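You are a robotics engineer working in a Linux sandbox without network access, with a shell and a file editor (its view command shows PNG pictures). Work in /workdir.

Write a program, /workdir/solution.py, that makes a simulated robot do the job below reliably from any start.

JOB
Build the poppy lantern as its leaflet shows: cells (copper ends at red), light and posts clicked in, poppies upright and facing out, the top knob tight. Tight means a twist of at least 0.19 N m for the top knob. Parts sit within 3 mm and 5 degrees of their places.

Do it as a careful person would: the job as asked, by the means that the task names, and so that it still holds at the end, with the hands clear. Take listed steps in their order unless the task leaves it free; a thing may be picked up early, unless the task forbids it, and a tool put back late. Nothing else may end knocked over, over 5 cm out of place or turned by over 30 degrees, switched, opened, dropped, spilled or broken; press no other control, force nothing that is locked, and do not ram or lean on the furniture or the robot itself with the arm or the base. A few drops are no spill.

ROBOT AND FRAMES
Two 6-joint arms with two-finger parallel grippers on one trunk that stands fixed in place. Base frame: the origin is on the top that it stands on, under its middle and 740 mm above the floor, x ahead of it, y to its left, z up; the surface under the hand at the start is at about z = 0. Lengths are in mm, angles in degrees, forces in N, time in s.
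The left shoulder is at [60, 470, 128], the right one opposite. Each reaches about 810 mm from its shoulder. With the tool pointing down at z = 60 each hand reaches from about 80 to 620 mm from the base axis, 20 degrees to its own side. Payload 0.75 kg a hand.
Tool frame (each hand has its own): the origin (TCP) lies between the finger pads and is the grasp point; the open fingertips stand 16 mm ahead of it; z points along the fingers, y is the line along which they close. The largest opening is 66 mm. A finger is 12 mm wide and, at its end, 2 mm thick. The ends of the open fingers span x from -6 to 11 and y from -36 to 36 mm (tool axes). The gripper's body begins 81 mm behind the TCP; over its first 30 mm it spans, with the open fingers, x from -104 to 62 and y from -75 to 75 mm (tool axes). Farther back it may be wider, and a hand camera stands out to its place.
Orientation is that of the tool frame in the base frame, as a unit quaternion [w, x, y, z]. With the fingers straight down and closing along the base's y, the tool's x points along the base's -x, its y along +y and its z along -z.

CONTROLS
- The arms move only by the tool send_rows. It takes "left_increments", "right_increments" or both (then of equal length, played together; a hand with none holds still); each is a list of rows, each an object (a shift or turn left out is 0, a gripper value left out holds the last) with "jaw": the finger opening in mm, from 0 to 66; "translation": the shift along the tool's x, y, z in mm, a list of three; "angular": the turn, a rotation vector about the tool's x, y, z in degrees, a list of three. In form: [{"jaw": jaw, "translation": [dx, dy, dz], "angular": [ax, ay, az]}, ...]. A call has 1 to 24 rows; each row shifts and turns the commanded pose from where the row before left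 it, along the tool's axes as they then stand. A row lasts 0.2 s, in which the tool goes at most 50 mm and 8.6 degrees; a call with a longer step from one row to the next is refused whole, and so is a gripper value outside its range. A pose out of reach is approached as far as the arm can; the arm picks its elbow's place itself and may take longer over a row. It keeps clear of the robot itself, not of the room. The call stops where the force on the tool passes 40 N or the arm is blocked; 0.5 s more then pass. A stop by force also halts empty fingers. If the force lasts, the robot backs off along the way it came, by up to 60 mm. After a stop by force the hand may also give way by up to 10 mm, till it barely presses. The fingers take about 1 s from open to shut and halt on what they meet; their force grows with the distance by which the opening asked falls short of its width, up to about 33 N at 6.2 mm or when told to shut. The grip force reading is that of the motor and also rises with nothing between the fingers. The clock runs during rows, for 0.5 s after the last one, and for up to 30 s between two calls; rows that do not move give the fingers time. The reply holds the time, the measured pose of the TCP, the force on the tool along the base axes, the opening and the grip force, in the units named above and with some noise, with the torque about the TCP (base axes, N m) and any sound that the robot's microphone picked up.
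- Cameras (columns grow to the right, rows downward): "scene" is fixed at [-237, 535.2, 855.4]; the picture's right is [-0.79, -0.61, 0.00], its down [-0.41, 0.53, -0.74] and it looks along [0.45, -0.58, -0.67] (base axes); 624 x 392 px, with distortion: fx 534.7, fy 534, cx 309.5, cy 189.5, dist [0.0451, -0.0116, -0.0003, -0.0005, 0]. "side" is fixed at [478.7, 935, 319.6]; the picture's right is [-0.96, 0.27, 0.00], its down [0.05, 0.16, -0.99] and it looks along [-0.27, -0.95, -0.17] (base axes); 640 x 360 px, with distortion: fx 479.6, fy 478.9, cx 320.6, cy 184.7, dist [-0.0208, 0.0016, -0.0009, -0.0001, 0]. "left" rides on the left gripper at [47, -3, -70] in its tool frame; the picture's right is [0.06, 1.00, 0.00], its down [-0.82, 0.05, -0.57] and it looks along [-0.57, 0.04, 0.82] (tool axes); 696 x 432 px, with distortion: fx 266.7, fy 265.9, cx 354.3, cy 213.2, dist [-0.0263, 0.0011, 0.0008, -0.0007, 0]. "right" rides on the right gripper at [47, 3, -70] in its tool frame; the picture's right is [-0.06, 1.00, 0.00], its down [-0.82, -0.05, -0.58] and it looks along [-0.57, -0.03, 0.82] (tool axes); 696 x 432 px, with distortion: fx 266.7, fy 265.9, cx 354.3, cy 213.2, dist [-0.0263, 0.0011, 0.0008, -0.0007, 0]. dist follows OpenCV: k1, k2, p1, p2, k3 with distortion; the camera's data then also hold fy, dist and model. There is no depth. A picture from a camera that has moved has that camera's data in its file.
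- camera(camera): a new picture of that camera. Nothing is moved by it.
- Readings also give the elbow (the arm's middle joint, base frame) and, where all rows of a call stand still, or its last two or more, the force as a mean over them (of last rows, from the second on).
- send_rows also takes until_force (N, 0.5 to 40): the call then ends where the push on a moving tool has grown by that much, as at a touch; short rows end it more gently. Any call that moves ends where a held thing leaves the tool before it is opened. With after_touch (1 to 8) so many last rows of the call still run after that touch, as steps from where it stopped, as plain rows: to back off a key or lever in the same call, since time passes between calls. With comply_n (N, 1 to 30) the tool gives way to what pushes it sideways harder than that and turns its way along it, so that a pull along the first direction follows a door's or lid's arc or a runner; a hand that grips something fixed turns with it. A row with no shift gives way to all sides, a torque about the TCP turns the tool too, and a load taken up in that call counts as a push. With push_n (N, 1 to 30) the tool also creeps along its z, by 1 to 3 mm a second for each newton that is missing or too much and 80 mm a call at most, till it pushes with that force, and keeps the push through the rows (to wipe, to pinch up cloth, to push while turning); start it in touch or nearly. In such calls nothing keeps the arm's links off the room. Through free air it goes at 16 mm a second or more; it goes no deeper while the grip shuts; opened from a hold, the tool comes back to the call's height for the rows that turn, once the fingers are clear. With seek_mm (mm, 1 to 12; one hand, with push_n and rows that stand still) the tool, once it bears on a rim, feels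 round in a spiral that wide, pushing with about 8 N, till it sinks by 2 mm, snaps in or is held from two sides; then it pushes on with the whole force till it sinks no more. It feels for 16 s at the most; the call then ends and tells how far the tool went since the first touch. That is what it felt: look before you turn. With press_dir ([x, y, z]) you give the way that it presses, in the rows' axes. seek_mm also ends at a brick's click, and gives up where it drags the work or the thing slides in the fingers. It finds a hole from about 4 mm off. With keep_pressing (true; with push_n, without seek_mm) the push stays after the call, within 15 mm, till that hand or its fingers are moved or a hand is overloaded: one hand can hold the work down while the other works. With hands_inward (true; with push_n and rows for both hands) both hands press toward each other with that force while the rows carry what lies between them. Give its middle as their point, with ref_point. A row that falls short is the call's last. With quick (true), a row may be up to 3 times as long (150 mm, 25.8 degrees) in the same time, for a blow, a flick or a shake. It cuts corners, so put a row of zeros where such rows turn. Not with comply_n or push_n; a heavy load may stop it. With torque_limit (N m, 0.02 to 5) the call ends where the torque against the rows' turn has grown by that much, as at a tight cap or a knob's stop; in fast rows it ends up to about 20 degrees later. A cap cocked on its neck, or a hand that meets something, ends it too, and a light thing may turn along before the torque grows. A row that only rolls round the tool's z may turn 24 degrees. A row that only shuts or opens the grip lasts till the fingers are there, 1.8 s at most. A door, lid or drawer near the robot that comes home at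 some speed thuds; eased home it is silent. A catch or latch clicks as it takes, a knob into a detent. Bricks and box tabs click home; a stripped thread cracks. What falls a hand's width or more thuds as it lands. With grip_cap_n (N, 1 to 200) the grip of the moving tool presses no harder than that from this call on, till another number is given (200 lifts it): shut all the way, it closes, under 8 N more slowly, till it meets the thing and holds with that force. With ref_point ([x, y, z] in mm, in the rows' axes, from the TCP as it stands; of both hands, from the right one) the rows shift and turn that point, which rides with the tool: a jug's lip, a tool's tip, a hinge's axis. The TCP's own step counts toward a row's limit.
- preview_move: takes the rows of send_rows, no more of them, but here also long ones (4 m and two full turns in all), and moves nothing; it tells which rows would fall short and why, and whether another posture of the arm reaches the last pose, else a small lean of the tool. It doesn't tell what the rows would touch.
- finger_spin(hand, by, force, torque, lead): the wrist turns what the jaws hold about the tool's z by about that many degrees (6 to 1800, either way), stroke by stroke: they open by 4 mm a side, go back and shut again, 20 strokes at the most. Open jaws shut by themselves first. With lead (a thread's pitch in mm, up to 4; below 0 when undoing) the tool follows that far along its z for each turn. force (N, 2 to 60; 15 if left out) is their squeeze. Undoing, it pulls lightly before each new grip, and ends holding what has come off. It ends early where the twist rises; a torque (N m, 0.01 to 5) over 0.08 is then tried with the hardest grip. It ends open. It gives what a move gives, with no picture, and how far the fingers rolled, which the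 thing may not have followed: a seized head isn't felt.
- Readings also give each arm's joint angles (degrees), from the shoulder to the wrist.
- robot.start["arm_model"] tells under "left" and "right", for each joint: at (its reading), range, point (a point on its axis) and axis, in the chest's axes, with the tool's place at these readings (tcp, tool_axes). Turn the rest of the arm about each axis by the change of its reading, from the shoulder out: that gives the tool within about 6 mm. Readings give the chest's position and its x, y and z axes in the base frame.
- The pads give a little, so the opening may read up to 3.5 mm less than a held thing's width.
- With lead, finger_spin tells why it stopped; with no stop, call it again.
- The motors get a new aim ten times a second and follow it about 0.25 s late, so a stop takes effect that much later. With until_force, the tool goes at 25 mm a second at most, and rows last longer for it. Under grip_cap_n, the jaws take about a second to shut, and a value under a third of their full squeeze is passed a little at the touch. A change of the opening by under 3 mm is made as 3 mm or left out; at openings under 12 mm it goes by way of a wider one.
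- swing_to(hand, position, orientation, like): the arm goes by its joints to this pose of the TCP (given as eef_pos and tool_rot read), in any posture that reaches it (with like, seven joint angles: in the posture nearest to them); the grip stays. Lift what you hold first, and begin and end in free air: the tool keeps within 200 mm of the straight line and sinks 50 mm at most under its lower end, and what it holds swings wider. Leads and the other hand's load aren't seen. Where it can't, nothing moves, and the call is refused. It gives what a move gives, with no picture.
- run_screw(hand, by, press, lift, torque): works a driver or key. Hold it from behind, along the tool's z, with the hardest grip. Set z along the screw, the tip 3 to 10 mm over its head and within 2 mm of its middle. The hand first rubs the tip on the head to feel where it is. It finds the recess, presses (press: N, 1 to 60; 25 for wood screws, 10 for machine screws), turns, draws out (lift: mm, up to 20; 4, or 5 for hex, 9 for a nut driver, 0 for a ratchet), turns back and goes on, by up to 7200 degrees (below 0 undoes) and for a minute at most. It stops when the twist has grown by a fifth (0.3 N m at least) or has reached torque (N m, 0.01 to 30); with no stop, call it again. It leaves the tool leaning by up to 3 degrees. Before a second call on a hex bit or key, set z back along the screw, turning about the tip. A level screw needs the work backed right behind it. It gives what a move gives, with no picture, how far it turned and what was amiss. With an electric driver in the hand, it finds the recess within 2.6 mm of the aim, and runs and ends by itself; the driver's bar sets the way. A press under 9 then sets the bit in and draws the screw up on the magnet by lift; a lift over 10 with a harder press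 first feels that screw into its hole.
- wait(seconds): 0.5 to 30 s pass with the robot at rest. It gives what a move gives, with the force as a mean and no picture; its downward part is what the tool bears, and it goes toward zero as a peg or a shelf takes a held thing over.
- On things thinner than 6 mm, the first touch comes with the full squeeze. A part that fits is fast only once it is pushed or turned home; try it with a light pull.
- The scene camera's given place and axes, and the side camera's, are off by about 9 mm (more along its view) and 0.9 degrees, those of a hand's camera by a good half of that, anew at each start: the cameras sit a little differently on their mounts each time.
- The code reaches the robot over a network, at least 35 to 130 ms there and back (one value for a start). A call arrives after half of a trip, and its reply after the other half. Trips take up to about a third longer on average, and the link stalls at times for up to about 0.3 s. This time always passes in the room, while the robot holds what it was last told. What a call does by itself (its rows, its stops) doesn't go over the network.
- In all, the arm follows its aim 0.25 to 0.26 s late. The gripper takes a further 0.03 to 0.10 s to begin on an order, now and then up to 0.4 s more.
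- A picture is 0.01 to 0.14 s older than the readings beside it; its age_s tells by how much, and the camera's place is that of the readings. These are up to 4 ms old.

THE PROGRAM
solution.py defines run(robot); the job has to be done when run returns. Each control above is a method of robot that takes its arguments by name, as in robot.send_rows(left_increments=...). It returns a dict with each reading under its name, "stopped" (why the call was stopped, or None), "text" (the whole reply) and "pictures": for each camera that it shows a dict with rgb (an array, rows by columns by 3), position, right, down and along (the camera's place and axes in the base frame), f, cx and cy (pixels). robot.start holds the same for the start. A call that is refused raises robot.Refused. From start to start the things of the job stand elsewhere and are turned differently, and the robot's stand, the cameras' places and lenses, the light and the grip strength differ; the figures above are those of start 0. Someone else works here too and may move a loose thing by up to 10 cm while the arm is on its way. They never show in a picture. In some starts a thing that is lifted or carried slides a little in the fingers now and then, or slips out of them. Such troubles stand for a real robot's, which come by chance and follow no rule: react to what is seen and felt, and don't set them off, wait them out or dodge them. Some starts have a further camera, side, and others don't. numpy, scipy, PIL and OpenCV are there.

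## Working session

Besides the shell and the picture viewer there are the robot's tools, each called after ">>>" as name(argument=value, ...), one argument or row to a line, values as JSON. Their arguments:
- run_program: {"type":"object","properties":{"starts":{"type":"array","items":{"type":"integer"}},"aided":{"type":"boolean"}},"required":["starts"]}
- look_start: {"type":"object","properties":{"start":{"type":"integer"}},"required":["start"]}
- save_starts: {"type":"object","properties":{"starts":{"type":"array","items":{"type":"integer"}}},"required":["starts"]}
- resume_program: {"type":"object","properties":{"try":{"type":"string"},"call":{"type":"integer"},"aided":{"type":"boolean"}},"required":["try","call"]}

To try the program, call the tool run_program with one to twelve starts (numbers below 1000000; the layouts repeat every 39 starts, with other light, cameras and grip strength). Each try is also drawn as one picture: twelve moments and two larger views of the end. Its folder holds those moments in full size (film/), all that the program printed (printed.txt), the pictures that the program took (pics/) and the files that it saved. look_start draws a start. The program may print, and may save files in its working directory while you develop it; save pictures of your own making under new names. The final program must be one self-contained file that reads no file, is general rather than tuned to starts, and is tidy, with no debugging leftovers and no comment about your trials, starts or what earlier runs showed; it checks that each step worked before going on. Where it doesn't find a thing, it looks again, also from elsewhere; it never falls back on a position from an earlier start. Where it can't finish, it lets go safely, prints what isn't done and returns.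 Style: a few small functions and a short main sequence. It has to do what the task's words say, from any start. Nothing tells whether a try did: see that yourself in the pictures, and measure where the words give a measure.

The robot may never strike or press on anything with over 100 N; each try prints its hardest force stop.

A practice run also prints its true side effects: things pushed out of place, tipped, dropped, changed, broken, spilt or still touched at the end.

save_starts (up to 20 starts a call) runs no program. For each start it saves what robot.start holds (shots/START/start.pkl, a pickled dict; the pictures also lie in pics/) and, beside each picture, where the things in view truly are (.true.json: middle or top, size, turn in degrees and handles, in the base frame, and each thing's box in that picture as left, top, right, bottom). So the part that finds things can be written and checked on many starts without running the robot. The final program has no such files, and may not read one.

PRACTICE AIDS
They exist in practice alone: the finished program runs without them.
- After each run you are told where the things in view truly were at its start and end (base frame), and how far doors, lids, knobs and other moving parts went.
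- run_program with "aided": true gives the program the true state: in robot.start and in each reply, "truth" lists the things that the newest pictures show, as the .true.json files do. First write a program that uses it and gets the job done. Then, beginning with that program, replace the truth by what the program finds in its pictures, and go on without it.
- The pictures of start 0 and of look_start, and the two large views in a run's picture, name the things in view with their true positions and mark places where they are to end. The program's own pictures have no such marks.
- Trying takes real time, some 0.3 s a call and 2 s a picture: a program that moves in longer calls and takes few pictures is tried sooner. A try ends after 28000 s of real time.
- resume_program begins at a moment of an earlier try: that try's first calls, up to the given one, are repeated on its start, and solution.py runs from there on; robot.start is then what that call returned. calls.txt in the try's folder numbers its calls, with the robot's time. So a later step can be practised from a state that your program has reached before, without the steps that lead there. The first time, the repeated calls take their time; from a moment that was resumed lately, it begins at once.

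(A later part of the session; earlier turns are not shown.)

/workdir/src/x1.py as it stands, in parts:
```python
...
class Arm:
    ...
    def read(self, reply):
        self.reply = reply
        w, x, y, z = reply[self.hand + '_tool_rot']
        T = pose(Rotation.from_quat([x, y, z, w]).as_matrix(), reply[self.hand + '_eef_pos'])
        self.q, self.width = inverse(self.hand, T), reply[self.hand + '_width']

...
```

>>> run_program(
  starts=[121,130,131,135,136,138,140,125],
  aided=true,
)

```text
start 121: the program ran to its end; ended at 1442 s after 802 calls; force stops 0; side effects: none; picture: runs/050_start121/film.png
truly, at the start (base frame, mm): lantern base middle [265.0, -119.0, 21.0], turned -78.0 degrees; poppy pane middle [163.0, 39.0, 52.0], turned -93.0 degrees; poppy pane middle [199.0, 37.0, 52.0], turned -93.0 degrees; poppy pane middle [240.0, 34.0, 52.0], turned -93.0 degrees; poppy pane middle [276.0, 32.0, 52.0], turned -93.0 degrees; top frame middle [443.0, -377.0, 24.0], turned 96.0 degrees; lantern roof middle [444.0, -135.0, 19.0], turned -83.0 degrees; lantern cell middle [126.0, -249.0, 7.0], turned -162.0 degrees; lantern cell middle [266.0, -235.0, 13.0], turned 65.0 degrees; light stick middle [415.0, -263.0, 10.0], turned 25.0 degrees; grooved post middle [328.0, -244.0, 65.0], turned -93.0 degrees; grooved post middle [326.0, -283.0, 65.0], turned -93.0 degrees; grooved post middle [324.0, -322.0, 65.0], turned -93.0 degrees; grooved post middle [322.0, -361.0, 65.0], turned -93.0 degrees; top knob middle [441.0, 27.0, 15.0], turned -46.0 degrees; spacer sleeve middle [410.0, 406.0, 26.0], turned 90.0 degrees
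truly, at the end (base frame, mm): lantern base middle [265.0, -118.0, 21.0], turned -78.0 degrees; poppy pane middle [256.0, -74.0, 74.0], turned -168.0 degrees; poppy pane middle [310.0, -108.0, 74.0], turned 102.0 degrees; poppy pane middle [221.0, -128.0, 74.0], turned -78.0 degrees; poppy pane middle [275.0, -163.0, 74.0], turned 12.0 degrees; top frame middle [265.0, -118.0, 146.0], turned 102.0 degrees; lantern roof middle [265.0, -118.0, 145.0], turned -79.0 degrees; lantern cell middle [240.0, -124.0, 38.0], turned -78.0 degrees; lantern cell middle [291.0, -113.0, 37.0], turned -78.0 degrees; light stick middle [266.0, -118.0, 52.0], turned -167.0 degrees; grooved post middle [301.0, -64.0, 73.0], turned 12.0 degrees; grooved post middle [230.0, -173.0, 73.0], turned 12.0 degrees; grooved post middle [320.0, -154.0, 73.0], turned -168.0 degrees; grooved post middle [211.0, -83.0, 73.0], turned -78.0 degrees; top knob middle [265.0, -118.0, 178.0], turned -50.0 degrees; motor driver middle [326.0, 365.0, 22.0], turned -90.0 degrees

start 130: the program ran to its end; ended at 1577 s after 842 calls; force stops 0; side effects: none; picture: runs/050_start130/film.png
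truly, at the start (base frame, mm): lantern base middle [156.0, -38.0, 21.0], turned 52.0 degrees; poppy pane middle [215.0, 172.0, 52.0], turned -107.0 degrees; poppy pane middle [250.0, 161.0, 52.0], turned -107.0 degrees; poppy pane middle [289.0, 149.0, 52.0], turned -107.0 degrees; poppy pane middle [323.0, 139.0, 52.0], turned -107.0 degrees; top frame middle [431.0, -281.0, 24.0], turned -103.0 degrees; lantern roof middle [442.0, -73.0, 19.0], turned -101.0 degrees; lantern cell middle [193.0, -231.0, 10.0], turned 166.0 degrees; lantern cell middle [274.0, -222.0, 17.0], turned -91.0 degrees; light stick middle [311.0, -147.0, 10.0], turned -168.0 degrees; grooved post middle [322.0, -200.0, 65.0], turned -91.0 degrees; grooved post middle [321.0, -239.0, 65.0], turned -91.0 degrees; grooved post middle [321.0, -278.0, 65.0], turned -91.0 degrees; grooved post middle [320.0, -317.0, 65.0], turned -91.0 degrees; top knob middle [331.0, 43.0, 15.0], turned -52.0 degrees; panel rack middle [269.0, 155.0, 10.0], turned -107.0 degrees
truly, at the end (base frame, mm): lantern base middle [150.0, -40.0, 21.0], turned 56.0 degrees; poppy pane middle [123.0, -78.0, 74.0], turned -34.0 degrees; poppy pane middle [112.0, -15.0, 74.0], turned -124.0 degrees; poppy pane middle [175.0, -2.0, 74.0], turned 146.0 degrees; poppy pane middle [188.0, -66.0, 74.0], turned 56.0 degrees; top frame middle [150.0, -40.0, 146.0], turned -35.0 degrees; lantern roof middle [150.0, -39.0, 145.0], turned -35.0 degrees; lantern cell middle [171.0, -55.0, 37.0], turned 56.0 degrees; lantern cell middle [128.0, -26.0, 37.0], turned 55.0 degrees; light stick middle [150.0, -40.0, 52.0], turned 145.0 degrees; grooved post middle [86.0, -52.0, 73.0], turned -125.0 degrees; grooved post middle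 [138.0, 24.0, 73.0], turned -35.0 degrees; grooved post middle [162.0, -104.0, 73.0], turned -125.0 degrees; grooved post middle [213.0, -28.0, 73.0], turned -124.0 degrees; top knob middle [150.0, -40.0, 178.0], turned -51.0 degrees; motor driver middle [326.0, 385.0, 22.0], turned -90.0 degrees

start 131: the program ran to its end; ended at 1478 s after 827 calls; force stops 0; side effects: none; picture: runs/050_start131/film.png
truly, at the start (base frame, mm): lantern base middle [286.0, -108.0, 21.0], turned -93.0 degrees; poppy pane middle [283.0, 98.0, 52.0], turned -101.0 degrees; poppy pane middle [319.0, 91.0, 52.0], turned -101.0 degrees; poppy pane middle [359.0, 83.0, 52.0], turned -101.0 degrees; poppy pane middle [394.0, 76.0, 52.0], turned -101.0 degrees; top frame middle [429.0, -298.0, 24.0], turned 5.0 degrees; lantern roof middle [439.0, -107.0, 19.0], turned -83.0 degrees; lantern cell middle [117.0, -214.0, 7.0], turned 82.0 degrees; lantern cell middle [257.0, -275.0, 17.0], turned -85.0 degrees; light stick middle [87.0, -81.0, 10.0], turned 176.0 degrees; grooved post middle [302.0, -247.0, 65.0], turned -85.0 degrees; grooved post middle [306.0, -286.0, 65.0], turned -85.0 degrees; grooved post middle [309.0, -325.0, 65.0], turned -85.0 degrees; grooved post middle [313.0, -364.0, 65.0], turned -85.0 degrees; top knob middle [340.0, -14.0, 15.0], turned 2.0 degrees; panel rack middle [339.0, 87.0, 10.0], turned -101.0 degrees
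truly, at the end (base frame, mm): lantern base middle [285.0, -107.0, 21.0], turned -94.0 degrees; poppy pane middle [332.0, -110.0, 74.0], turned 86.0 degrees; poppy pane middle [289.0, -60.0, 74.0], turned 176.0 degrees; poppy pane middle [282.0, -152.0, 74.0], turned -4.0 degrees; poppy pane middle [239.0, -103.0, 74.0], turned -94.0 degrees; top frame middle [285.0, -106.0, 146.0], turned 85.0 degrees; lantern roof middle [285.0, -106.0, 145.0], turned -96.0 degrees; lantern cell middle [311.0, -108.0, 37.0], turned -94.0 degrees; lantern cell middle [259.0, -105.0, 37.0], turned -94.0 degrees; light stick middle [285.0, -106.0, 52.0], turned 176.0 degrees; grooved post middle [328.0, -156.0, 73.0], turned -4.0 degrees; grooved post middle [335.0, -64.0, 73.0], turned -94.0 degrees; grooved post middle [236.0, -149.0, 73.0], turned -94.0 degrees; grooved post middle [243.0, -57.0, 73.0], turned -4.0 degrees; top knob middle [285.0, -106.0, 178.0], turned 23.0 degrees; spacer sleeve middle [410.0, 404.0, 26.0], turned 90.0 degrees

start 135: the program ran to its end; ended at 1430 s after 805 calls; force stops 0; side effects: none; picture: runs/050_start135/film.png
truly, at the start (base frame, mm): lantern base middle [250.0, -97.0, 21.0], turned -176.0 degrees; poppy pane middle [136.0, 117.0, 52.0], turned -111.0 degrees; poppy pane middle [170.0, 104.0, 52.0], turned -111.0 degrees; poppy pane middle [208.0, 89.0, 52.0], turned -111.0 degrees; poppy pane middle [241.0, 76.0, 52.0], turned -111.0 degrees; top frame middle [442.0, -312.0, 24.0], turned -88.0 degrees; lantern roof middle [421.0, -130.0, 19.0], turned 82.0 degrees; lantern cell middle [119.0, -276.0, 7.0], turned -87.0 degrees; lantern cell middle [285.0, -261.0, 17.0], turned -90.0 degrees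; light stick middle [115.0, -140.0, 10.0], turned 156.0 degrees; grooved post middle [333.0, -238.0, 65.0], turned -90.0 degrees; grooved post middle [333.0, -277.0, 65.0], turned -90.0 degrees; grooved post middle [333.0, -316.0, 65.0], turned -90.0 degrees; grooved post middle [333.0, -355.0, 65.0], turned -90.0 degrees; top knob middle [318.0, 23.0, 15.0], turned -55.0 degrees; spacer sleeve middle [410.0, 456.0, 26.0], turned 90.0 degrees
truly, at the end (base frame, mm): lantern base middle [251.0, -96.0, 21.0], turned -176.0 degrees; poppy pane middle [248.0, -50.0, 74.0], turned -176.0 degrees; poppy pane middle [254.0, -141.0, 74.0], turned 4.0 degrees; poppy pane middle [297.0, -92.0, 74.0], turned 94.0 degrees; poppy pane middle [205.0, -99.0, 74.0], turned -86.0 degrees; top frame middle [251.0, -96.0, 146.0], turned -86.0 degrees; lantern roof middle [251.0, -95.0, 145.0], turned 93.0 degrees; lantern cell middle [253.0, -122.0, 38.0], turned -176.0 degrees; lantern cell middle [249.0, -70.0, 38.0], turned -176.0 degrees; light stick middle [251.0, -96.0, 52.0], turned -175.0 degrees; grooved post middle [300.0, -139.0, 73.0], turned 4.0 degrees; grooved post middle [294.0, -47.0, 73.0], turned 4.0 degrees; grooved post middle [208.0, -145.0, 73.0], turned 4.0 degrees; grooved post middle [202.0, -54.0, 73.0], turned -86.0 degrees; top knob middle [251.0, -96.0, 178.0], turned -105.0 degrees; motor driver middle [326.0, 415.0, 22.0], turned -90.0 degrees

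start 136: the program ran to its end; ended at 1837 s after 982 calls; force stops 0; side effects: none; picture: runs/050_start136/film.png
truly, at the start (base frame, mm): lantern base middle [271.0, -31.0, 21.0], turned -98.0 degrees; poppy pane middle [179.0, 122.0, 52.0], turned -86.0 degrees; poppy pane middle [215.0, 125.0, 52.0], turned -86.0 degrees; poppy pane middle [256.0, 127.0, 52.0], turned -86.0 degrees; poppy pane middle [292.0, 130.0, 52.0], turned -86.0 degrees; top frame middle [447.0, -198.0, 24.0], turned -174.0 degrees; lantern roof middle [436.0, -53.0, 19.0], turned -83.0 degrees; lantern cell middle [114.0, -133.0, 7.0], turned -18.0 degrees; lantern cell middle [285.0, -199.0, 16.0], turned -102.0 degrees; light stick middle [194.0, -263.0, 11.0], turned 0.0 degrees; grooved post middle [330.0, -166.0, 65.0], turned -90.0 degrees; grooved post middle [330.0, -205.0, 65.0], turned -90.0 degrees; grooved post middle [330.0, -244.0, 65.0], turned -90.0 degrees; grooved post middle [330.0, -283.0, 65.0], turned -90.0 degrees; top knob middle [438.0, 92.0, 15.0], turned -105.0 degrees; panel rack middle [236.0, 126.0, 10.0], turned -86.0 degrees
truly, at the end (base frame, mm): lantern base middle [271.0, -30.0, 21.0], turned -99.0 degrees; poppy pane middle [226.0, -23.0, 74.0], turned -99.0 degrees; poppy pane middle [265.0, -75.0, 74.0], turned -9.0 degrees; poppy pane middle [279.0, 16.0, 74.0], turned 171.0 degrees; poppy pane middle [317.0, -38.0, 74.0], turned 81.0 degrees; top frame middle [273.0, -31.0, 148.0], turned 107.0 degrees; lantern roof middle [274.0, -32.0, 147.0], turned -163.0 degrees; lantern cell middle [246.0, -26.0, 37.0], turned -98.0 degrees; lantern cell middle [297.0, -34.0, 37.0], turned -99.0 degrees; light stick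 middle [271.0, -30.0, 52.0], turned -7.0 degrees; grooved post middle [310.0, -83.0, 73.0], turned -99.0 degrees; grooved post middle [324.0, 8.0, 73.0], turned -99.0 degrees; grooved post middle [219.0, -68.0, 73.0], turned -98.0 degrees; grooved post middle [233.0, 23.0, 73.0], turned -9.0 degrees; top knob middle [272.0, -31.0, 180.0], turned 129.0 degrees; motor driver middle [326.0, 385.0, 22.0], turned -90.0 degrees

start 138: the program ran to its end; ended at 1484 s after 822 calls; force stops 0; side effects: none; picture: runs/050_start138/film.png
truly, at the start (base frame, mm): lantern base middle [273.0, -133.0, 21.0], turned 139.0 degrees; poppy pane middle [194.0, 68.0, 52.0], turned -96.0 degrees; poppy pane middle [230.0, 65.0, 52.0], turned -96.0 degrees; poppy pane middle [270.0, 60.0, 52.0], turned -96.0 degrees; poppy pane middle [306.0, 56.0, 52.0], turned -96.0 degrees; top frame middle [444.0, -368.0, 24.0], turned 89.0 degrees; lantern roof middle [445.0, -182.0, 19.0], turned -90.0 degrees; lantern cell middle [227.0, -308.0, 13.0], turned -24.0 degrees; lantern cell middle [291.0, -315.0, 17.0], turned -100.0 degrees; light stick middle [152.0, -343.0, 10.0], turned -12.0 degrees; grooved post middle [343.0, -300.0, 65.0], turned -100.0 degrees; grooved post middle [336.0, -339.0, 65.0], turned -100.0 degrees; grooved post middle [329.0, -377.0, 65.0], turned -100.0 degrees; grooved post middle [322.0, -415.0, 65.0], turned -100.0 degrees; top knob middle [404.0, 82.0, 15.0], turned -49.0 degrees; spacer sleeve middle [410.0, 406.0, 26.0], turned 90.0 degrees
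truly, at the end (base frame, mm): lantern base middle [273.0, -134.0, 21.0], turned 139.0 degrees; poppy pane middle [307.0, -164.0, 74.0], turned 49.0 degrees; poppy pane middle [242.0, -168.0, 74.0], turned -41.0 degrees; poppy pane middle [303.0, -99.0, 74.0], turned 139.0 degrees; poppy pane middle [238.0, -103.0, 74.0], turned -131.0 degrees; top frame middle [273.0, -133.0, 146.0], turned 138.0 degrees; lantern roof middle [272.0, -133.0, 145.0], turned -42.0 degrees; lantern cell middle [290.0, -114.0, 37.0], turned 139.0 degrees; lantern cell middle [256.0, -153.0, 37.0], turned 139.0 degrees; light stick middle [273.0, -134.0, 52.0], turned 140.0 degrees; grooved post middle [208.0, -138.0, 73.0], turned -41.0 degrees; grooved post middle [269.0, -69.0, 73.0], turned -131.0 degrees; grooved post middle [277.0, -198.0, 73.0], turned -42.0 degrees; grooved post middle [338.0, -129.0, 73.0], turned -131.0 degrees; top knob middle [273.0, -133.0, 178.0], turned -55.0 degrees; motor driver middle [326.0, 365.0, 22.0], turned -90.0 degrees

start 140: the program ran to its end; ended at 1337 s after 734 calls; force stops 0; side effects: none; picture: runs/050_start140/film.png
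truly, at the start (base frame, mm): lantern base middle [308.0, -170.0, 21.0], turned 91.0 degrees; poppy pane middle [237.0, 8.0, 52.0], turned -88.0 degrees; poppy pane middle [273.0, 10.0, 52.0], turned -88.0 degrees; poppy pane middle [314.0, 12.0, 52.0], turned -88.0 degrees; poppy pane middle [350.0, 13.0, 52.0], turned -88.0 degrees; top frame middle [450.0, -370.0, 24.0], turned -90.0 degrees; lantern roof middle [445.0, -215.0, 19.0], turned -90.0 degrees; lantern cell middle [151.0, -321.0, 7.0], turned 119.0 degrees; lantern cell middle [280.0, -370.0, 17.0], turned -79.0 degrees; light stick middle [169.0, -224.0, 10.0], turned -125.0 degrees; grooved post middle [322.0, -338.0, 65.0], turned -79.0 degrees; grooved post middle [330.0, -376.0, 65.0], turned -79.0 degrees; grooved post middle [337.0, -415.0, 65.0], turned -79.0 degrees; grooved post middle [345.0, -453.0, 65.0], turned -79.0 degrees; top knob middle [441.0, -110.0, 15.0], turned 15.0 degrees; fan guard middle [440.0, 450.0, 5.0], turned -90.0 degrees
truly, at the end (base frame, mm): lantern base middle [308.0, -170.0, 21.0], turned 91.0 degrees; poppy pane middle [308.0, -123.0, 74.0], turned -180.0 degrees; poppy pane middle [262.0, -170.0, 74.0], turned -90.0 degrees; poppy pane middle [309.0, -215.0, 74.0], turned 1.0 degrees; poppy pane middle [354.0, -169.0, 74.0], turned 91.0 degrees; top frame middle [308.0, -170.0, 146.0], turned -90.0 degrees; lantern roof middle [308.0, -169.0, 145.0], turned -91.0 degrees; lantern cell middle [334.0, -170.0, 37.0], turned 91.0 degrees; grooved post middle [354.0, -216.0, 73.0], turned -90.0 degrees; grooved post middle [353.0, -124.0, 73.0], turned 1.0 degrees; grooved post middle [261.0, -124.0, 73.0], turned -89.0 degrees; grooved post middle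 [262.0, -216.0, 73.0], turned 1.0 degrees; top knob middle [308.0, -170.0, 178.0], turned 28.0 degrees; parts stand middle [285.0, -405.0, 10.0], turned -78.0 degrees; motor driver middle [326.0, 315.0, 22.0], turned -90.0 degrees; radio module middle [280.0, 315.0, 18.0], turned -90.0 degrees

start 125: the program ran to its end; ended at 1403 s after 755 calls; force stops 0; side effects: none; picture: runs/050_start125/film.png
truly, at the start (base frame, mm): lantern base middle [124.0, -138.0, 21.0], turned -61.0 degrees; poppy pane middle [148.0, 29.0, 52.0], turned -80.0 degrees; poppy pane middle [184.0, 35.0, 52.0], turned -80.0 degrees; poppy pane middle [224.0, 42.0, 52.0], turned -80.0 degrees; poppy pane middle [259.0, 48.0, 52.0], turned -80.0 degrees; top frame middle [401.0, -332.0, 24.0], turned 93.0 degrees; lantern roof middle [381.0, -154.0, 19.0], turned 11.0 degrees; lantern cell middle [114.0, -293.0, 7.0], turned 77.0 degrees; lantern cell middle [240.0, -285.0, 17.0], turned -87.0 degrees; light stick middle [-8.0, -322.0, 10.0], turned -164.0 degrees; grooved post middle [287.0, -259.0, 65.0], turned -87.0 degrees; grooved post middle [289.0, -298.0, 65.0], turned -87.0 degrees; grooved post middle [291.0, -337.0, 65.0], turned -87.0 degrees; grooved post middle [294.0, -376.0, 65.0], turned -87.0 degrees; top knob middle [343.0, -23.0, 15.0], turned 160.0 degrees; spacer sleeve middle [360.0, 406.0, 26.0], turned 90.0 degrees
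truly, at the end (base frame, mm): lantern base middle [123.0, -137.0, 21.0], turned -62.0 degrees; poppy pane middle [83.0, -158.0, 74.0], turned -62.0 degrees; poppy pane middle [102.0, -96.0, 74.0], turned -152.0 degrees; poppy pane middle [164.0, -115.0, 74.0], turned 118.0 degrees; poppy pane middle [145.0, -177.0, 74.0], turned 28.0 degrees; top frame middle [123.0, -137.0, 146.0], turned 117.0 degrees; lantern roof middle [122.0, -137.0, 145.0], turned 27.0 degrees; lantern cell middle [146.0, -125.0, 37.0], turned -62.0 degrees; lantern cell middle [100.0, -149.0, 37.0], turned -62.0 degrees; light stick middle [123.0, -137.0, 52.0], turned -152.0 degrees; grooved post middle [61.0, -118.0, 73.0], turned -62.0 degrees; grooved post middle [186.0, -156.0, 73.0], turned -152.0 degrees; grooved post middle [142.0, -75.0, 73.0], turned -62.0 degrees; grooved post middle [104.0, -199.0, 73.0], turned 28.0 degrees; top knob middle [123.0, -137.0, 178.0], turned -167.0 degrees; motor driver middle [276.0, 365.0, 22.0], turned -90.0 degrees
```

```bash
cd /workdir; ./pr.sh 050_start136; n=$(grep -n "PICK top frame" runs/050_start136/printed.txt | head -1 | cut -d: -f1); m=$(grep -n "PICK knob" runs/050_start136/printed.txt | head -1 | cut -d: -f1); sed -n "$n,${m}p" runs/050_start136/printed.txt | grep -v -E "settle|  seat|^ find" | cut -c1-140 | head -130
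```

```text
PICK top frame right lean 0.22 True call 664
 locate top frame 0.63 407.81 [0.23 -0.37 -1.39 0.07 -0.12 0.15]
 locate top frame 0.58 631.06 [0.05 0.16 -0.14 0.05 -0.04 -0.01]
 down [-0.02 0.04 0.05] [0.12 1.17 0.86] F [0.8 0.4 5.3] w 31.5 0.0
 shut [0. 0.21 0.11] [0.01 1.17 0.36] F [0.2 -0.3 5.5] w 20.4 32.8
 up [-0.22 0.47 -0. ] [-2.41 -0.45 -4.03] F [1.7 1.2 -8.2] w 20.4 32.4
 grip 0.63 281.37 [0.11 0.36 -0.17 -0.37 0.31 -0.28]
 fine 0.63 281.37 [0.13 0.35 -0.17 -0.36 0.34 -0.28]
PLACE lean 0.57 True call 678
 locate base 0.7 677.15 [0.59 -0.4 0.41 0.1 -0.23 -0.06]
 anchor left 0.7 677.37 [0.04 -0.01 0.19 -0.11 -0.01 -0.02]
 anchor right 0 0 [0. 0. 0. 0. 0. 0.]
 grip 0.63 272.52 [-0.07 -0.39 -2.68 -0.13 -0.17 -5.79]
 fine 0.62 271.51 [-0.05 -0.4 -2.7 -0.14 -0.2 -5.78]
 watched 0.71 342.6 [-0.84 -0.19 0.25 -0.04 -0.09 -0.17]
 z 8.5 [-0.07 -0.04 0.04] [-0.19 -0.22 8.2 ] F [1.4 2.9 3.1] w 20.2 33.2
 z 5.5 [-0.01 -0.14 -0.02] [-0.2 -0.13 6.61] F [0.8 -0.1 3.2] w 20.2 32.8
 z 2.5 [-0.13 0.06 -0.11] [-0.41 -0.05 3.1 ] F [1.2 1.3 3.8] w 20.2 32.8
 z -0.5 [-0.04 0.12 -0.1 ] [-0.32 0.24 1.29] F [2.9 3.6 8.7] w 20.2 33.0
 z -3.5 [0.12 0.08 -0.1 ] [-0.32 0.14 0.99] F [3.9 6.4 13.1] w 20.2 32.0
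 open [-0. 0.28 -0.1 ] [-1.02 0.23 -0.01] F [-2.4 -5.8 0.5] w 32.1 0.1
 locate base 0.73 566.21 [-0.11 0.06 -0.21 -0.12 -0.06 -0.03]
 locate top frame 0.66 826.8 [-0.38 -0.12 0.29 -0.13 0.19 0.05]
 placed 1 1 [-0.38 -0.12 0.29 -0.13 0.19 0.05]
PICK roof right lean 0.07 True call 702
 locate roof 0.76 179.84 [-0.43 -0.29 -0.99 0.16 0.11 0.11]
 locate roof 0.74 240.63 [-0.04 -0.06 0.14 0.13 -0.02 0.02]
 down [-0.08 0.06 0.1 ] [-0.74 0.75 -0.6 ] F [3.1 2.9 4.6] w 39.3 0.0
 shut [0.08 0.04 0.1 ] [-0.65 1.26 0.09] F [7.9 8.3 8.5] w 26.7 33.1
 up [-0.43 0.51 0.03] [-1.03 1.04 -3.81] F [-1.2 -2.1 -6.2] w 26.7 33.3
 grip 0.73 132.95 [0.17 0.31 -0.07 -0.24 0.19 -0.44]
 fine 0.73 132.92 [0.23 0.3 -0.06 -0.23 0.22 -0.45]
PLACE lean 0.3 True call 715
 locate base 0.67 902.96 [-0.19 -0.46 0.14 -0.08 -0.04 0.01]
 anchor left 0.67 902.04 [-0.06 -0.03 0.4 0.06 0.02 -0. ]
 anchor right 0 0 [0. 0. 0. 0. 0. 0.]
 grip 0.75 133.91 [0.02 0.01 -0.06 -0.01 -0.02 -0.02]
 fine 0.75 133.91 [0.02 0.01 -0.06 -0.01 -0.02 -0.02]
 watched 0.76 196.36 [-0.55 0.17 0.05 0.07 -0.13 0.03]
 z 26.5 [-0.1 -0. -0.01] [-0.21 0.6 24.3 ] F [2. 3.9 4.8] w 26.7 33.3
 z 23.5 [-0.32 0.14 -0. ] [-0.02 0.78 20.29] F [2.6 4.6 5.4] w 26.7 32.9
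 z 20.5 [-0.42 0.08 0.01] [-0.32 0.56 16.9 ] F [4. 6.9 4.8] w 26.7 32.9
 z 17.5 [-0.32 0.14 -0.08] [-0.33 0.44 13.5 ] F [3.6 6.1 4.9] w 26.7 33.2
 z 14.5 [-0.47 0.18 -0.07] [-0.44 0.72 9.69] F [3.6 7.8 4. ] w 26.7 33.3
 z 11.5 [-0.47 0.18 -0.07] [-0.44 0.71 6.79] F [3.4 5.7 2.2] w 26.7 32.7
 z 8.5 [-0.53 0.28 -0.06] [-0.85 0.49 3.09] F [4. 7.5 4.7] w 26.7 32.6
 z 5.5 [-0.47 0.18 -0.05] [-0.46 0.88 0.89] F [3.3 7. 3.7] w 26.7 33.2
 z 2.5 [-0.47 0.18 -0.05] [-0.36 0.97 -0.21] F [0.3 0.4 1.5] w 26.7 32.7
 z -0.5 [-0.01 0.05 -0.04] [-0.36 0.97 -0.41] F [5.2 9.5 11.9] w 26.7 33.1
 open [-0.11 -0.01 -0.03] [-0.36 0.96 -2.2 ] F [-2.6 -7. -0.1] w 38.6 0.0
 locate base 0.71 626.24 [0.24 0.2 -0.06 -0.04 -0.05 0.01]
 locate roof 0.71 406.96 [-0.82 -0.57 -0.45 -0.09 0.2 0.04]
 placed 1 1 [-0.82 -0.57 -0.45 -0.09 0.2 0.04]
PICK knob left lean 15.21 True call 738Traceback (most recent call last):
  File "<stdin>", line 20, in <module>
IndexError: list index out of range
```

```bash
cd /workdir && m=$(grep -n "PICK knob" runs/050_start136/printed.txt | head -1 | cut -d: -f1); sed -n "$m,\$p" runs/050_start136/printed.txt | grep -v -E "settle|  seat|^ find|^ *$" | cut -c1-150 | head -170
```

```text
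PICK knob left lean 15.21 True call 738
 locate knob 0.71 45.29 [0.2 -0.06 -2.77 -0.19 -0.11 -0.89]
 locate knob 0.73 81.17 [0.33 -0.25 -0.6 -0.13 -0.06 0.03]
 down [0.01 -0.03 -0.1 ] [1.4 0.36 0.21] F [1.2 -2. 4.5] w 34.9 0.2
 shut [-0.11 0.01 -0.01] [1.39 0.46 -0.09] F [-2.9 2. 5.1] w 24.6 32.9
 up [0.67 0.49 -0.02] [0.11 2.8 -5.2 ] F [0.9 -1.1 -8.1] w 24.6 32.7
 grip 0.63 50.0 [0.33 -0.75 0.3 -2.12 -0.88 0.44]
 fine 0.63 50.0 [0.4 -0.79 0.27 -2.22 -0.88 0.48]
PLACE lean 12.85 True call 754
 locate base 0.61 913.74 [-0.37 0.53 -0.24 0.12 -0.25 -0.1 ]
 wide 0.61 912.95 [-0.18 0.61 -0.22 0.18 -0.33 -0.09]
 anchor right 0.6 775.69 [1.13 0.64 0.67 0.13 0. 0.12]
 anchor left 0.68 139.36 [-1.16 -0.69 -0.5 -0.01 -0.03 -0.15]
 grip 0.62 89.17 [0.02 0.14 0.09 -0.15 -0.03 -0.04]
 fine 0.62 87.24 [0.07 0.16 0.1 -0.12 0.02 0.04]
 z 2.5 [-0.92 -0.43 0.08] [-1.66 -0.93 11.6 ] F [2.7 -7.4 19.6] w 24.6 33.3
 roof 0.73 141.52 [0.37 -2.58 7.26 -0.14 0.25 -3.27] 67.24
 pull 11.75 [0.09 -0.05 -0.02] [-1.16 -1.11 11.77] F [-7.5 14.9 -0.2] w 24.6 32.9
 pull 13.75 [0.26 -0.03 -0.11] [-1.16 -1.2 11.88] F [-6.9 15.6 -1.7] w 24.6 32.4
 pull 15.75 [0.56 0.17 -0.12] [-0.96 -1.2 11.9 ] F [-7.7 15.4 -5. ] w 24.6 32.9
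 pull 17.75 [0.73 0.17 -0.37] [-0.77 -0.99 12.01] F [-7.9 15.9 -7.2] w 24.6 33.5
 pull 19.75 [0.89 0.19 -0.36] [-0.66 -0.89 12.02] F [-4. 8.2 -3.3] w 24.6 32.3
 pull 21.75 [1.2 0.28 -0.04] [2.21 1.61 12.66] F [-9. 17.5 -9.5] w 24.6 33.0
 pull 23.75 [1.2 0.28 -0.04] [2.61 1.61 14.45] F [-8.2 17.7 -8.5] w 24.6 33.0
 pull 25.75 [1.27 0.37 -0.04] [2.42 1.8 16.16] F [-8.1 18.2 -9.8] w 24.6 33.4
 roof 0.74 140.19 [-3.31 0.71 11.71 -0.38 0.7 -3.44] 67.24
 z 22.75 [1.2 0.28 -0.04] [2.71 1.21 14.25] F [1.2 -2.9 4. ] w 24.6 32.8
 z 19.75 [1.11 0.35 -0.05] [3. 0.72 12.34] F [1.4 -3.3 4.5] w 24.6 32.9
 z 16.75 [0.81 0.14 -0.04] [3.11 0.21 11.72] F [6.1 -13.8 13.4] w 24.6 33.1
 open [1.03 0.26 0.04] [3.09 0.64 7.74] F [2.2 -6.6 4.9] w 34.4 0.1
PICK tighten right lean 0 True call 791
 locate base 0.38 136.01 [-5.24 -0.73 -0.34 -0.19 -0.1 -3.23]
 wide 0.7 140.75 [-1.57 1.73 4.25 0.06 0.34 -3.25]
 locate knob 0.71 49.92 [0.55 1.01 0.91 0.01 -0.02 7.2 ]
 locate knob 0.68 102.63 [0.12 0.04 0.64 -0.03 0.14 0.74]
 shut [-0.47 0.28 -0.25] [-0.62 -0.16 -3.05] F [-0.5 -1.5 1.2] w 22.9 33.4
 stroke [269.66 -27.08 190.05] 24.1 0.3
 stroke [269.26 -26.89 190.14] 24.1 1.5
 stroke [271.57 -27.46 191.16] 23.5 0.8
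 stroke [270.68 -27.97 191.85] 24.6 1.3
 stroke [270.28 -27.97 191.66] 24.6 2.4
 stroke [269.78 -27.87 191.95] 24.6 -0.7
 stroke [270.18 -28.17 192.15] 24.6 0.6
 roll -20.63 0.94 0.11 24.6 6.1
 stroke [270.48 -27.97 192.46] 24.6 1.2
 roll 105.05 1.25 0.12 24.6 2.1
 roll 125.94 2.36 0.31 24.6 5.3
 roll 129.75 2.55 0.41 24.6 9.4
 open [-0.24 -0.08 -129.88] [-1.23 0.83 -3.55] F [1.8 4.2 2.7] w 65.9 0.2
 locate base 0.2 140.58 [3.11 1.1 0.32 -0.08 0.17 5.57]
 wide 0.2 140.53 [3.4 1.15 0.35 -0.05 0.02 5.51]
 wide 0.22 132.58 [2.35 1.69 0.48 0.05 0.15 20.04]
Setback: the base is not where it was.
 locate base 0.47 1648.19 [1.9 -0.95 -1.7 -0.14 -0.09 3.28]
 wide 0.47 1650.89 [1.85 -0.98 -1.79 -0.17 -0.01 3.28]
 wide 0.47 1647.27 [1.8 -1.19 -2.82 -0.28 -0.05 3.24]
 locate stand 0.74 1090.83 [0.24 0.61 -0.13 0.15 -0.24 -0.14]
 locate rack 0.77 799.13 [-0.62 1.1 -1.88 -0.32 0.28 0.12]
wall [200. -621. 450.] 0.0 [0. 0. 1.] 0.0
beyond [475. 500. 140.] 0.0 [0. 0. 1.] 0.0
base [269.96 -27.76 23.96] -101.12 [-0. 0. 1.] 0.0
stand [276.31 -226.74 7.58] 0.37 [-0. -0. 1.] 0.0
rack [223.96 125.59 8.21] 6.7 [-0. 0.01 1. ] 0.0
leaflet [600.49 -36.46 127.87] 0.34 [0.49 0. 0.87] 0.0
PICK tighten right lean 0 True call 962
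 locate base 0.2 138.74 [-2.32 0.2 -0.49 -0.16 -0.02 -0.46]
 wide 0.22 141.64 [-1.15 0.66 0.33 -0.06 -0.17 -4.26]
 wide 0.23 138.5 [0.45 1.35 0.21 0.13 -0.14 -8.97]
 locate knob 0.66 43.91 [1.43 -1.47 -9.7 0.03 -0.11 14.39]
 locate knob 0.62 61.92 [-0.28 -0.13 -0.64 0.05 0.02 -0.06]
 shut [-0.19 0.15 -0.42] [-0.17 0.25 -1.9 ] F [-2.2 -7.3 -0.6] w 24.6 33.0
 roll 5.21 3.09 0.46 24.1 5.4
 open [-0.42 0.34 -20.19] [-1.17 0.14 -3.31] F [-0.9 -1.2 1. ] w 65.7 0.0
 locate base 0.19 135.24 [1.66 0.48 0.16 -0.04 0.17 5.24]
 wide 0.21 136.45 [0.5 0.76 0.23 -0.04 -0.12 14.54]
 wide 0.61 140.68 [4.68 3.41 -0.59 0.23 -0.45 28.76]
 locate knob 0.57 41.71 [-3.91 -0.84 1.48 -0.09 -0.02 0.77]
 wide 0.64 38.22 [-4.54 0.1 -1.05 0.05 -0.01 1.2 ]
KNOB [-2.19 -2.06 -9.84 0.12 0.04 23.46]
Done: the lantern is built.
CELL [246.0, -26.0, 37.0] 1 [30.0, 45.0] -98.0
CELL [297.0, -34.0, 37.0] 27 [27.0, 47.0] -99.0
```

```bash
cd /workdir && m=$(grep -n "PLACE lean 12.85" runs/050_start136/printed.txt | cut -d: -f1); sed -n "$m,$((m+16))p" runs/050_start136/printed.txt | grep -E "settle" | cut -c1-100; python - <<'F'
import glob,re
for r in sorted(glob.glob('runs/03[67]_*')+glob.glob('runs/04[12]_*')+glob.glob('runs/050_*')):
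    L=open(r+'/printed.txt').read().splitlines()
    i=[k for k,l in enumerate(L) if l.startswith('PICK knob')]
    if not i: continue
    j=[k for k,l in enumerate(L) if l.startswith('PICK tighten')]
    out=r[5:]+' '+L[i[-1]].split()[2][0]+L[i[-1]].split()[4][:2]; S=[]
    for l in L[i[-1]:j[0] if j else None]:
        n=[float(x) for x in re.findall(r'-?\d+\.?\d*',l)]; w=l.split()
        if not w: continue
        if w[0]=='PLACE': out+=' |'; S=[1]
        if w[0]=='settle' and S: out+=' s%.0f'%-n[2]
        if w[0]=='z': out+=' %.1f/%.0f'%(n[6],n[9])
        if w[0]=='pull': last=n
        if w[0]=='roof': out+=' R(%.1f,%.0f)'%(n[4],n[7]); 
        if w[0]=='roof' and 'R(' in out[:-12]: out+='xy%.1f'%(max(abs(last[4]-z0[4]),abs(last[5]-z0[5])))
        if w[0]=='z': z0=n
        if w[0]=='BLOCKED': out+=' B'
    print(out)
F
```

```text
 settle [-4.05 -1.19 -6.24] [-0.28 0.51 0.24 -0.4 0.03 0.13]
 settle [-1.16 -0.33 -4.26] [0. 0.19 0.45 -0.32 -0.31 0.16]
 settle [-0.08 0.71 -2.95] [0.05 0.11 0.33 -0.06 -0.08 0.12]
 settle [-1.4 -0.93 -0.87] [-0.06 0.14 -0.06 -0.29 0. 0.08]
 settle [-0.61 0.34 1.03] [-0.01 -0.19 0.12 -0.09 -0. 0.12]
 settle [2.11 1.56 -6.33] [0.15 0.27 0.66 0.29 -0.35 0.39]
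 settle [1.24 2.12 -6.42] [0.12 0.26 0.68 0.21 -0.14 0.13]
 settle [3.89 1.63 -6.13] [0.31 0.6 0.05 0.33 0.09 0.21]
 settle [1.03 0.62 -6.14] [0.11 0.38 0.46 0.04 -0.27 0.35]
 settle [1.49 0.35 -6.24] [0.14 0.59 0.12 0.04 -0.04 -0.11]
036_start10 l15 | s8 s2 s0 1.4/5 0.8/10 0.6/8 0.6/16 R(-0.1,0) R(4.5,0)xy1.4 5.4/4 1.0/6 0.9/12
036_start16 l15 | s-1 s-3 s-0 1.9/7 1.6/14 R(-0.7,-0) R(3.7,0)xy0.9 4.2/5 1.8/12
036_start17 l15 | s0 s1 s1 s2 s0 s-1 s0 s-1 s-1 1.4/6 0.2/6 -1.0/12 R(-0.2,1) R(4.8,0)xy1.7 3.6/-4 1.8/4 -1.1/7 -1.1/12
036_start25 r15 | s1 s-2 s-0 s0 2.8/5 0.4/7 0.2/14 R(-0.8,-0) R(2.4,-0)xy2.3 3.9/2 2.3/5 1.0/7 0.5/11 0.6/16
036_start31 r0. | s-1 s0 3.2/5 2.2/14 R(0.1,0) R(3.8,0)xy0.7 5.3/3 2.4/7 1.9/13
036_start32 r15 | s-0 2.2/5 0.2/9 -0.3/14 R(-0.3,0) R(3.6,0)xy0.8 3.6/3 0.9/0 0.7/8 -0.1/13
036_start35 r15 | s-1 1.0/5 0.1/7 -0.3/12 R(-0.1,-0) R(4.0,-0)xy1.5 3.2/1 1.3/4 -0.3/6 -0.5/13
036_start37 l15 | s6 s0 s1 1.2/8 0.6/13 R(-0.1,-1) R(4.5,-1)xy2.5 4.8/4 2.2/6 0.5/13
037_start22 l30 | s5 s3 s2 s3 s0 s2 s1 2.9/6 2.3/12 R(0.7,0) R(4.9,1)xy1.9 7.3/3 5.7/5 2.6/7 2.4/12
037_start24 l14 | s0 s1 s-2 s-0 s1 s1 s-1 s-1 s-2 s0 1.5/11 1.4/13 R(-0.6,0) R(2.1,0)xy0.9 4.4/2 2.2/4 1.7/12
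037_start26 l29 | s-0 s-1 s-1 s1 s0 s0 1.5/5 1.1/11 R(-0.5,-0) R(5.1,-0)xy2.1 7.4/5 5.4/5 2.2/4 1.1/8 1.2/12
037_start28 l15 | | s5 s2 s0 3.7/5 0.8/12 R(-0.2,1) R(5.0,1)xy0.7 4.9/4 3.1/5 0.6/12
037_start29 l30 | s5 s1 s-2 s2 s0 s1 s2 s1 2.6/6 1.6/5 1.3/10 1.4/12 R(-0.7,-0) R(3.7,-0)xy2.4 6.2/3 4.8/2 3.1/5 1.4/7 1.3/11 1.2/12
037_start33 l30 | s-2 s-1 s5 s4 s-1 s-1 2.0/8 2.1/13 R(0.2,1) R(2.2,1)xy1.9 4.4/1 2.2/6 2.1/11 2.1/11
037_start34 r15 | s-0 s-1 2.8/5 0.5/12 R(0.2,-0) R(3.9,-0)xy1.4 4.0/3 0.7/5 0.6/10 0.4/13
041_start38 r0. | s0 s0 s-1 s-0 2.9/9 2.6/15 R(0.5,-0) R(3.8,-1)xy1.5 5.9/0 4.7/5 2.6/8 2.6/14
041_start40 r0. | s0 s-0 3.6/6 0.6/5 0.2/14 R(-0.0,-0) R(5.1,-0)xy1.2 5.1/-1 4.9/3 1.3/4 0.0/7 0.1/14
041_start42 r0. | s-0 s1 2.3/6 1.3/10 0.6/14 R(0.6,-0) R(4.8,-0)xy1.3 4.9/-1 3.3/4 0.8/4 0.2/13
041_start45 l0. | s-2 s-1 s-1 s0 0.5/9 0.5/15 R(-0.2,-0) R(3.2,-0)xy0.3 2.2/4 0.2/6 0.2/14
041_start48 r15 | s0 s-0 s0 s0 2.8/6 0.1/6 -0.3/14 R(-0.2,-0) R(3.6,-0)xy1.8 3.8/4 2.7/5 -0.5/8 -0.5/13
041_start51 r14 | s0 s0 s-1 s-1 s0 s0 s-1 3.5/5 1.7/11 1.2/14 R(0.2,1) R(4.2,1)xy2.2 4.8/5 3.1/4 1.2/9 1.1/12
041_start54 r0. | s-0 s0 s-0 s-0 s0 s1 3.5/6 2.8/12 R(0.5,-0) R(4.8,-0)xy0.3 6.8/3 4.4/5 2.8/10 2.5/16
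041_start66 l30 | s3 s-1 s-1 s-1 s-1 s-1 s-1 s0 s-2 s-1 s-1 s1 4.0/6 3.5/13 R(0.2,0) R(3.0,0)xy1.2 6.7/4 3.7/11
042_start105 l30 | s6 s3 s1 s1 s1 s-0 4.2/5 2.2/10 2.2/13 R(0.1,-0) R(3.8,-0)xy1.2 5.5/4 4.1/4 2.3/6 2.1/10 2.1/12
042_start39 r29 | s-1 s0 s-1 s-1 1.9/5 0.9/9 0.8/13 R(0.5,-0) R(3.8,-0)xy2.4 4.5/1 3.9/4 2.1/4 0.4/9 0.6/12
042_start41 l30 | s2 s3 s2 s1 s0 2.3/3 -1.9/8 -2.0/11 -2.0/13 R(-0.1,0) R(5.5,0)xy2.0 4.1/1 3.0/4 -0.7/4 -2.1/8 -2.2/12
042_start44 l0. | s5 s1 s2 s-0 3.1/5 1.4/13 R(-0.7,0) R(3.0,0)xy0.6 4.1/2 0.2/11 0.1/14
042_start46 r15 | s0 s0 s-2 s1 s-1 s-1 s0 2.4/5 0.9/9 0.6/11 0.3/15 R(0.3,-0) R(4.0,-0)xy1.3 4.2/0 4.1/3 0.5/6 0.2/11
042_start47 r0. | s0 s0 s0 s-0 2.2/4 1.4/14 R(0.6,-0) R(4.6,-0)xy1.4 5.6/1 4.5/3 1.6/5 1.3/13
042_start59 r14 | s-2 s1 3.1/5 1.1/10 0.7/14 R(0.2,-0) R(3.7,-0)xy1.3 3.4/4 1.0/4 0.6/11 0.6/16
042_start69 l30 | | s-4 s-5 s-3 s-3 s-2 s0 s-1 s-0 s-1 3.5/5 0.9/7 0.6/12 R(-0.6,-0) R(2.9,-0)xy1.6 4.2/-1 3.1/4 0.8/8 0.6/11
050_start121 r14 | s-1 s0 2.4/5 0.7/8 0.3/14 R(0.7,-0) R(4.8,-0)xy1.6 4.7/2 3.2/4 0.7/5 0.4/14
050_start125 r0. | s-0 s-0 s-0 s-1 s0 s-0 2.1/6 0.2/9 -0.1/12 R(0.2,0) R(4.2,0)xy0.8 4.0/3 2.3/4 0.0/4 -0.2/11
050_start130 r14 | s-0 s-2 s1 3.7/6 1.3/11 R(0.7,-0) R(4.0,-0)xy1.2 4.7/2 2.1/3 0.8/11 0.6/12
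050_start131 l45 | s6 s2 s1 s-2 s-0 2.6/4 1.6/6 1.1/8 1.1/10 0.8/11 R(-0.2,1) R(1.7,1)xy3.3 4.1/1 4.0/4 3.2/4 2.2/5 1.7/6 1.0/9 0.9/10 0.9/11 0.7/13
050_start135 r0. | s0 s1 s0 s-1 s1 s0 s-0 s-0 1.0/8 0.4/14 R(-0.3,-0) R(3.7,-0)xy0.5 4.4/0 1.1/4 0.3/10 0.0/14
050_start136 l15 | s6 s4 s3 s1 s-1 s6 s6 s6 s6 s6 s6 s6 11.6/20 R(7.3,-3) R(11.7,-3)xy4.1 14.2/4 12.3/4 11.7/13
050_start138 r29 | s-2 s0 s-1 2.8/5 1.2/6 1.1/12 R(-0.1,-0) R(5.3,-0)xy3.3 6.3/2 5.7/4 4.0/4 2.1/9 1.7/11 1.4/12
050_start140 r0. | s-1 s0 s1 2.5/5 0.6/8 -0.3/14 R(0.5,-0) R(3.9,-0)xy0.4 2.9/2 0.4/3 -0.4/12
```

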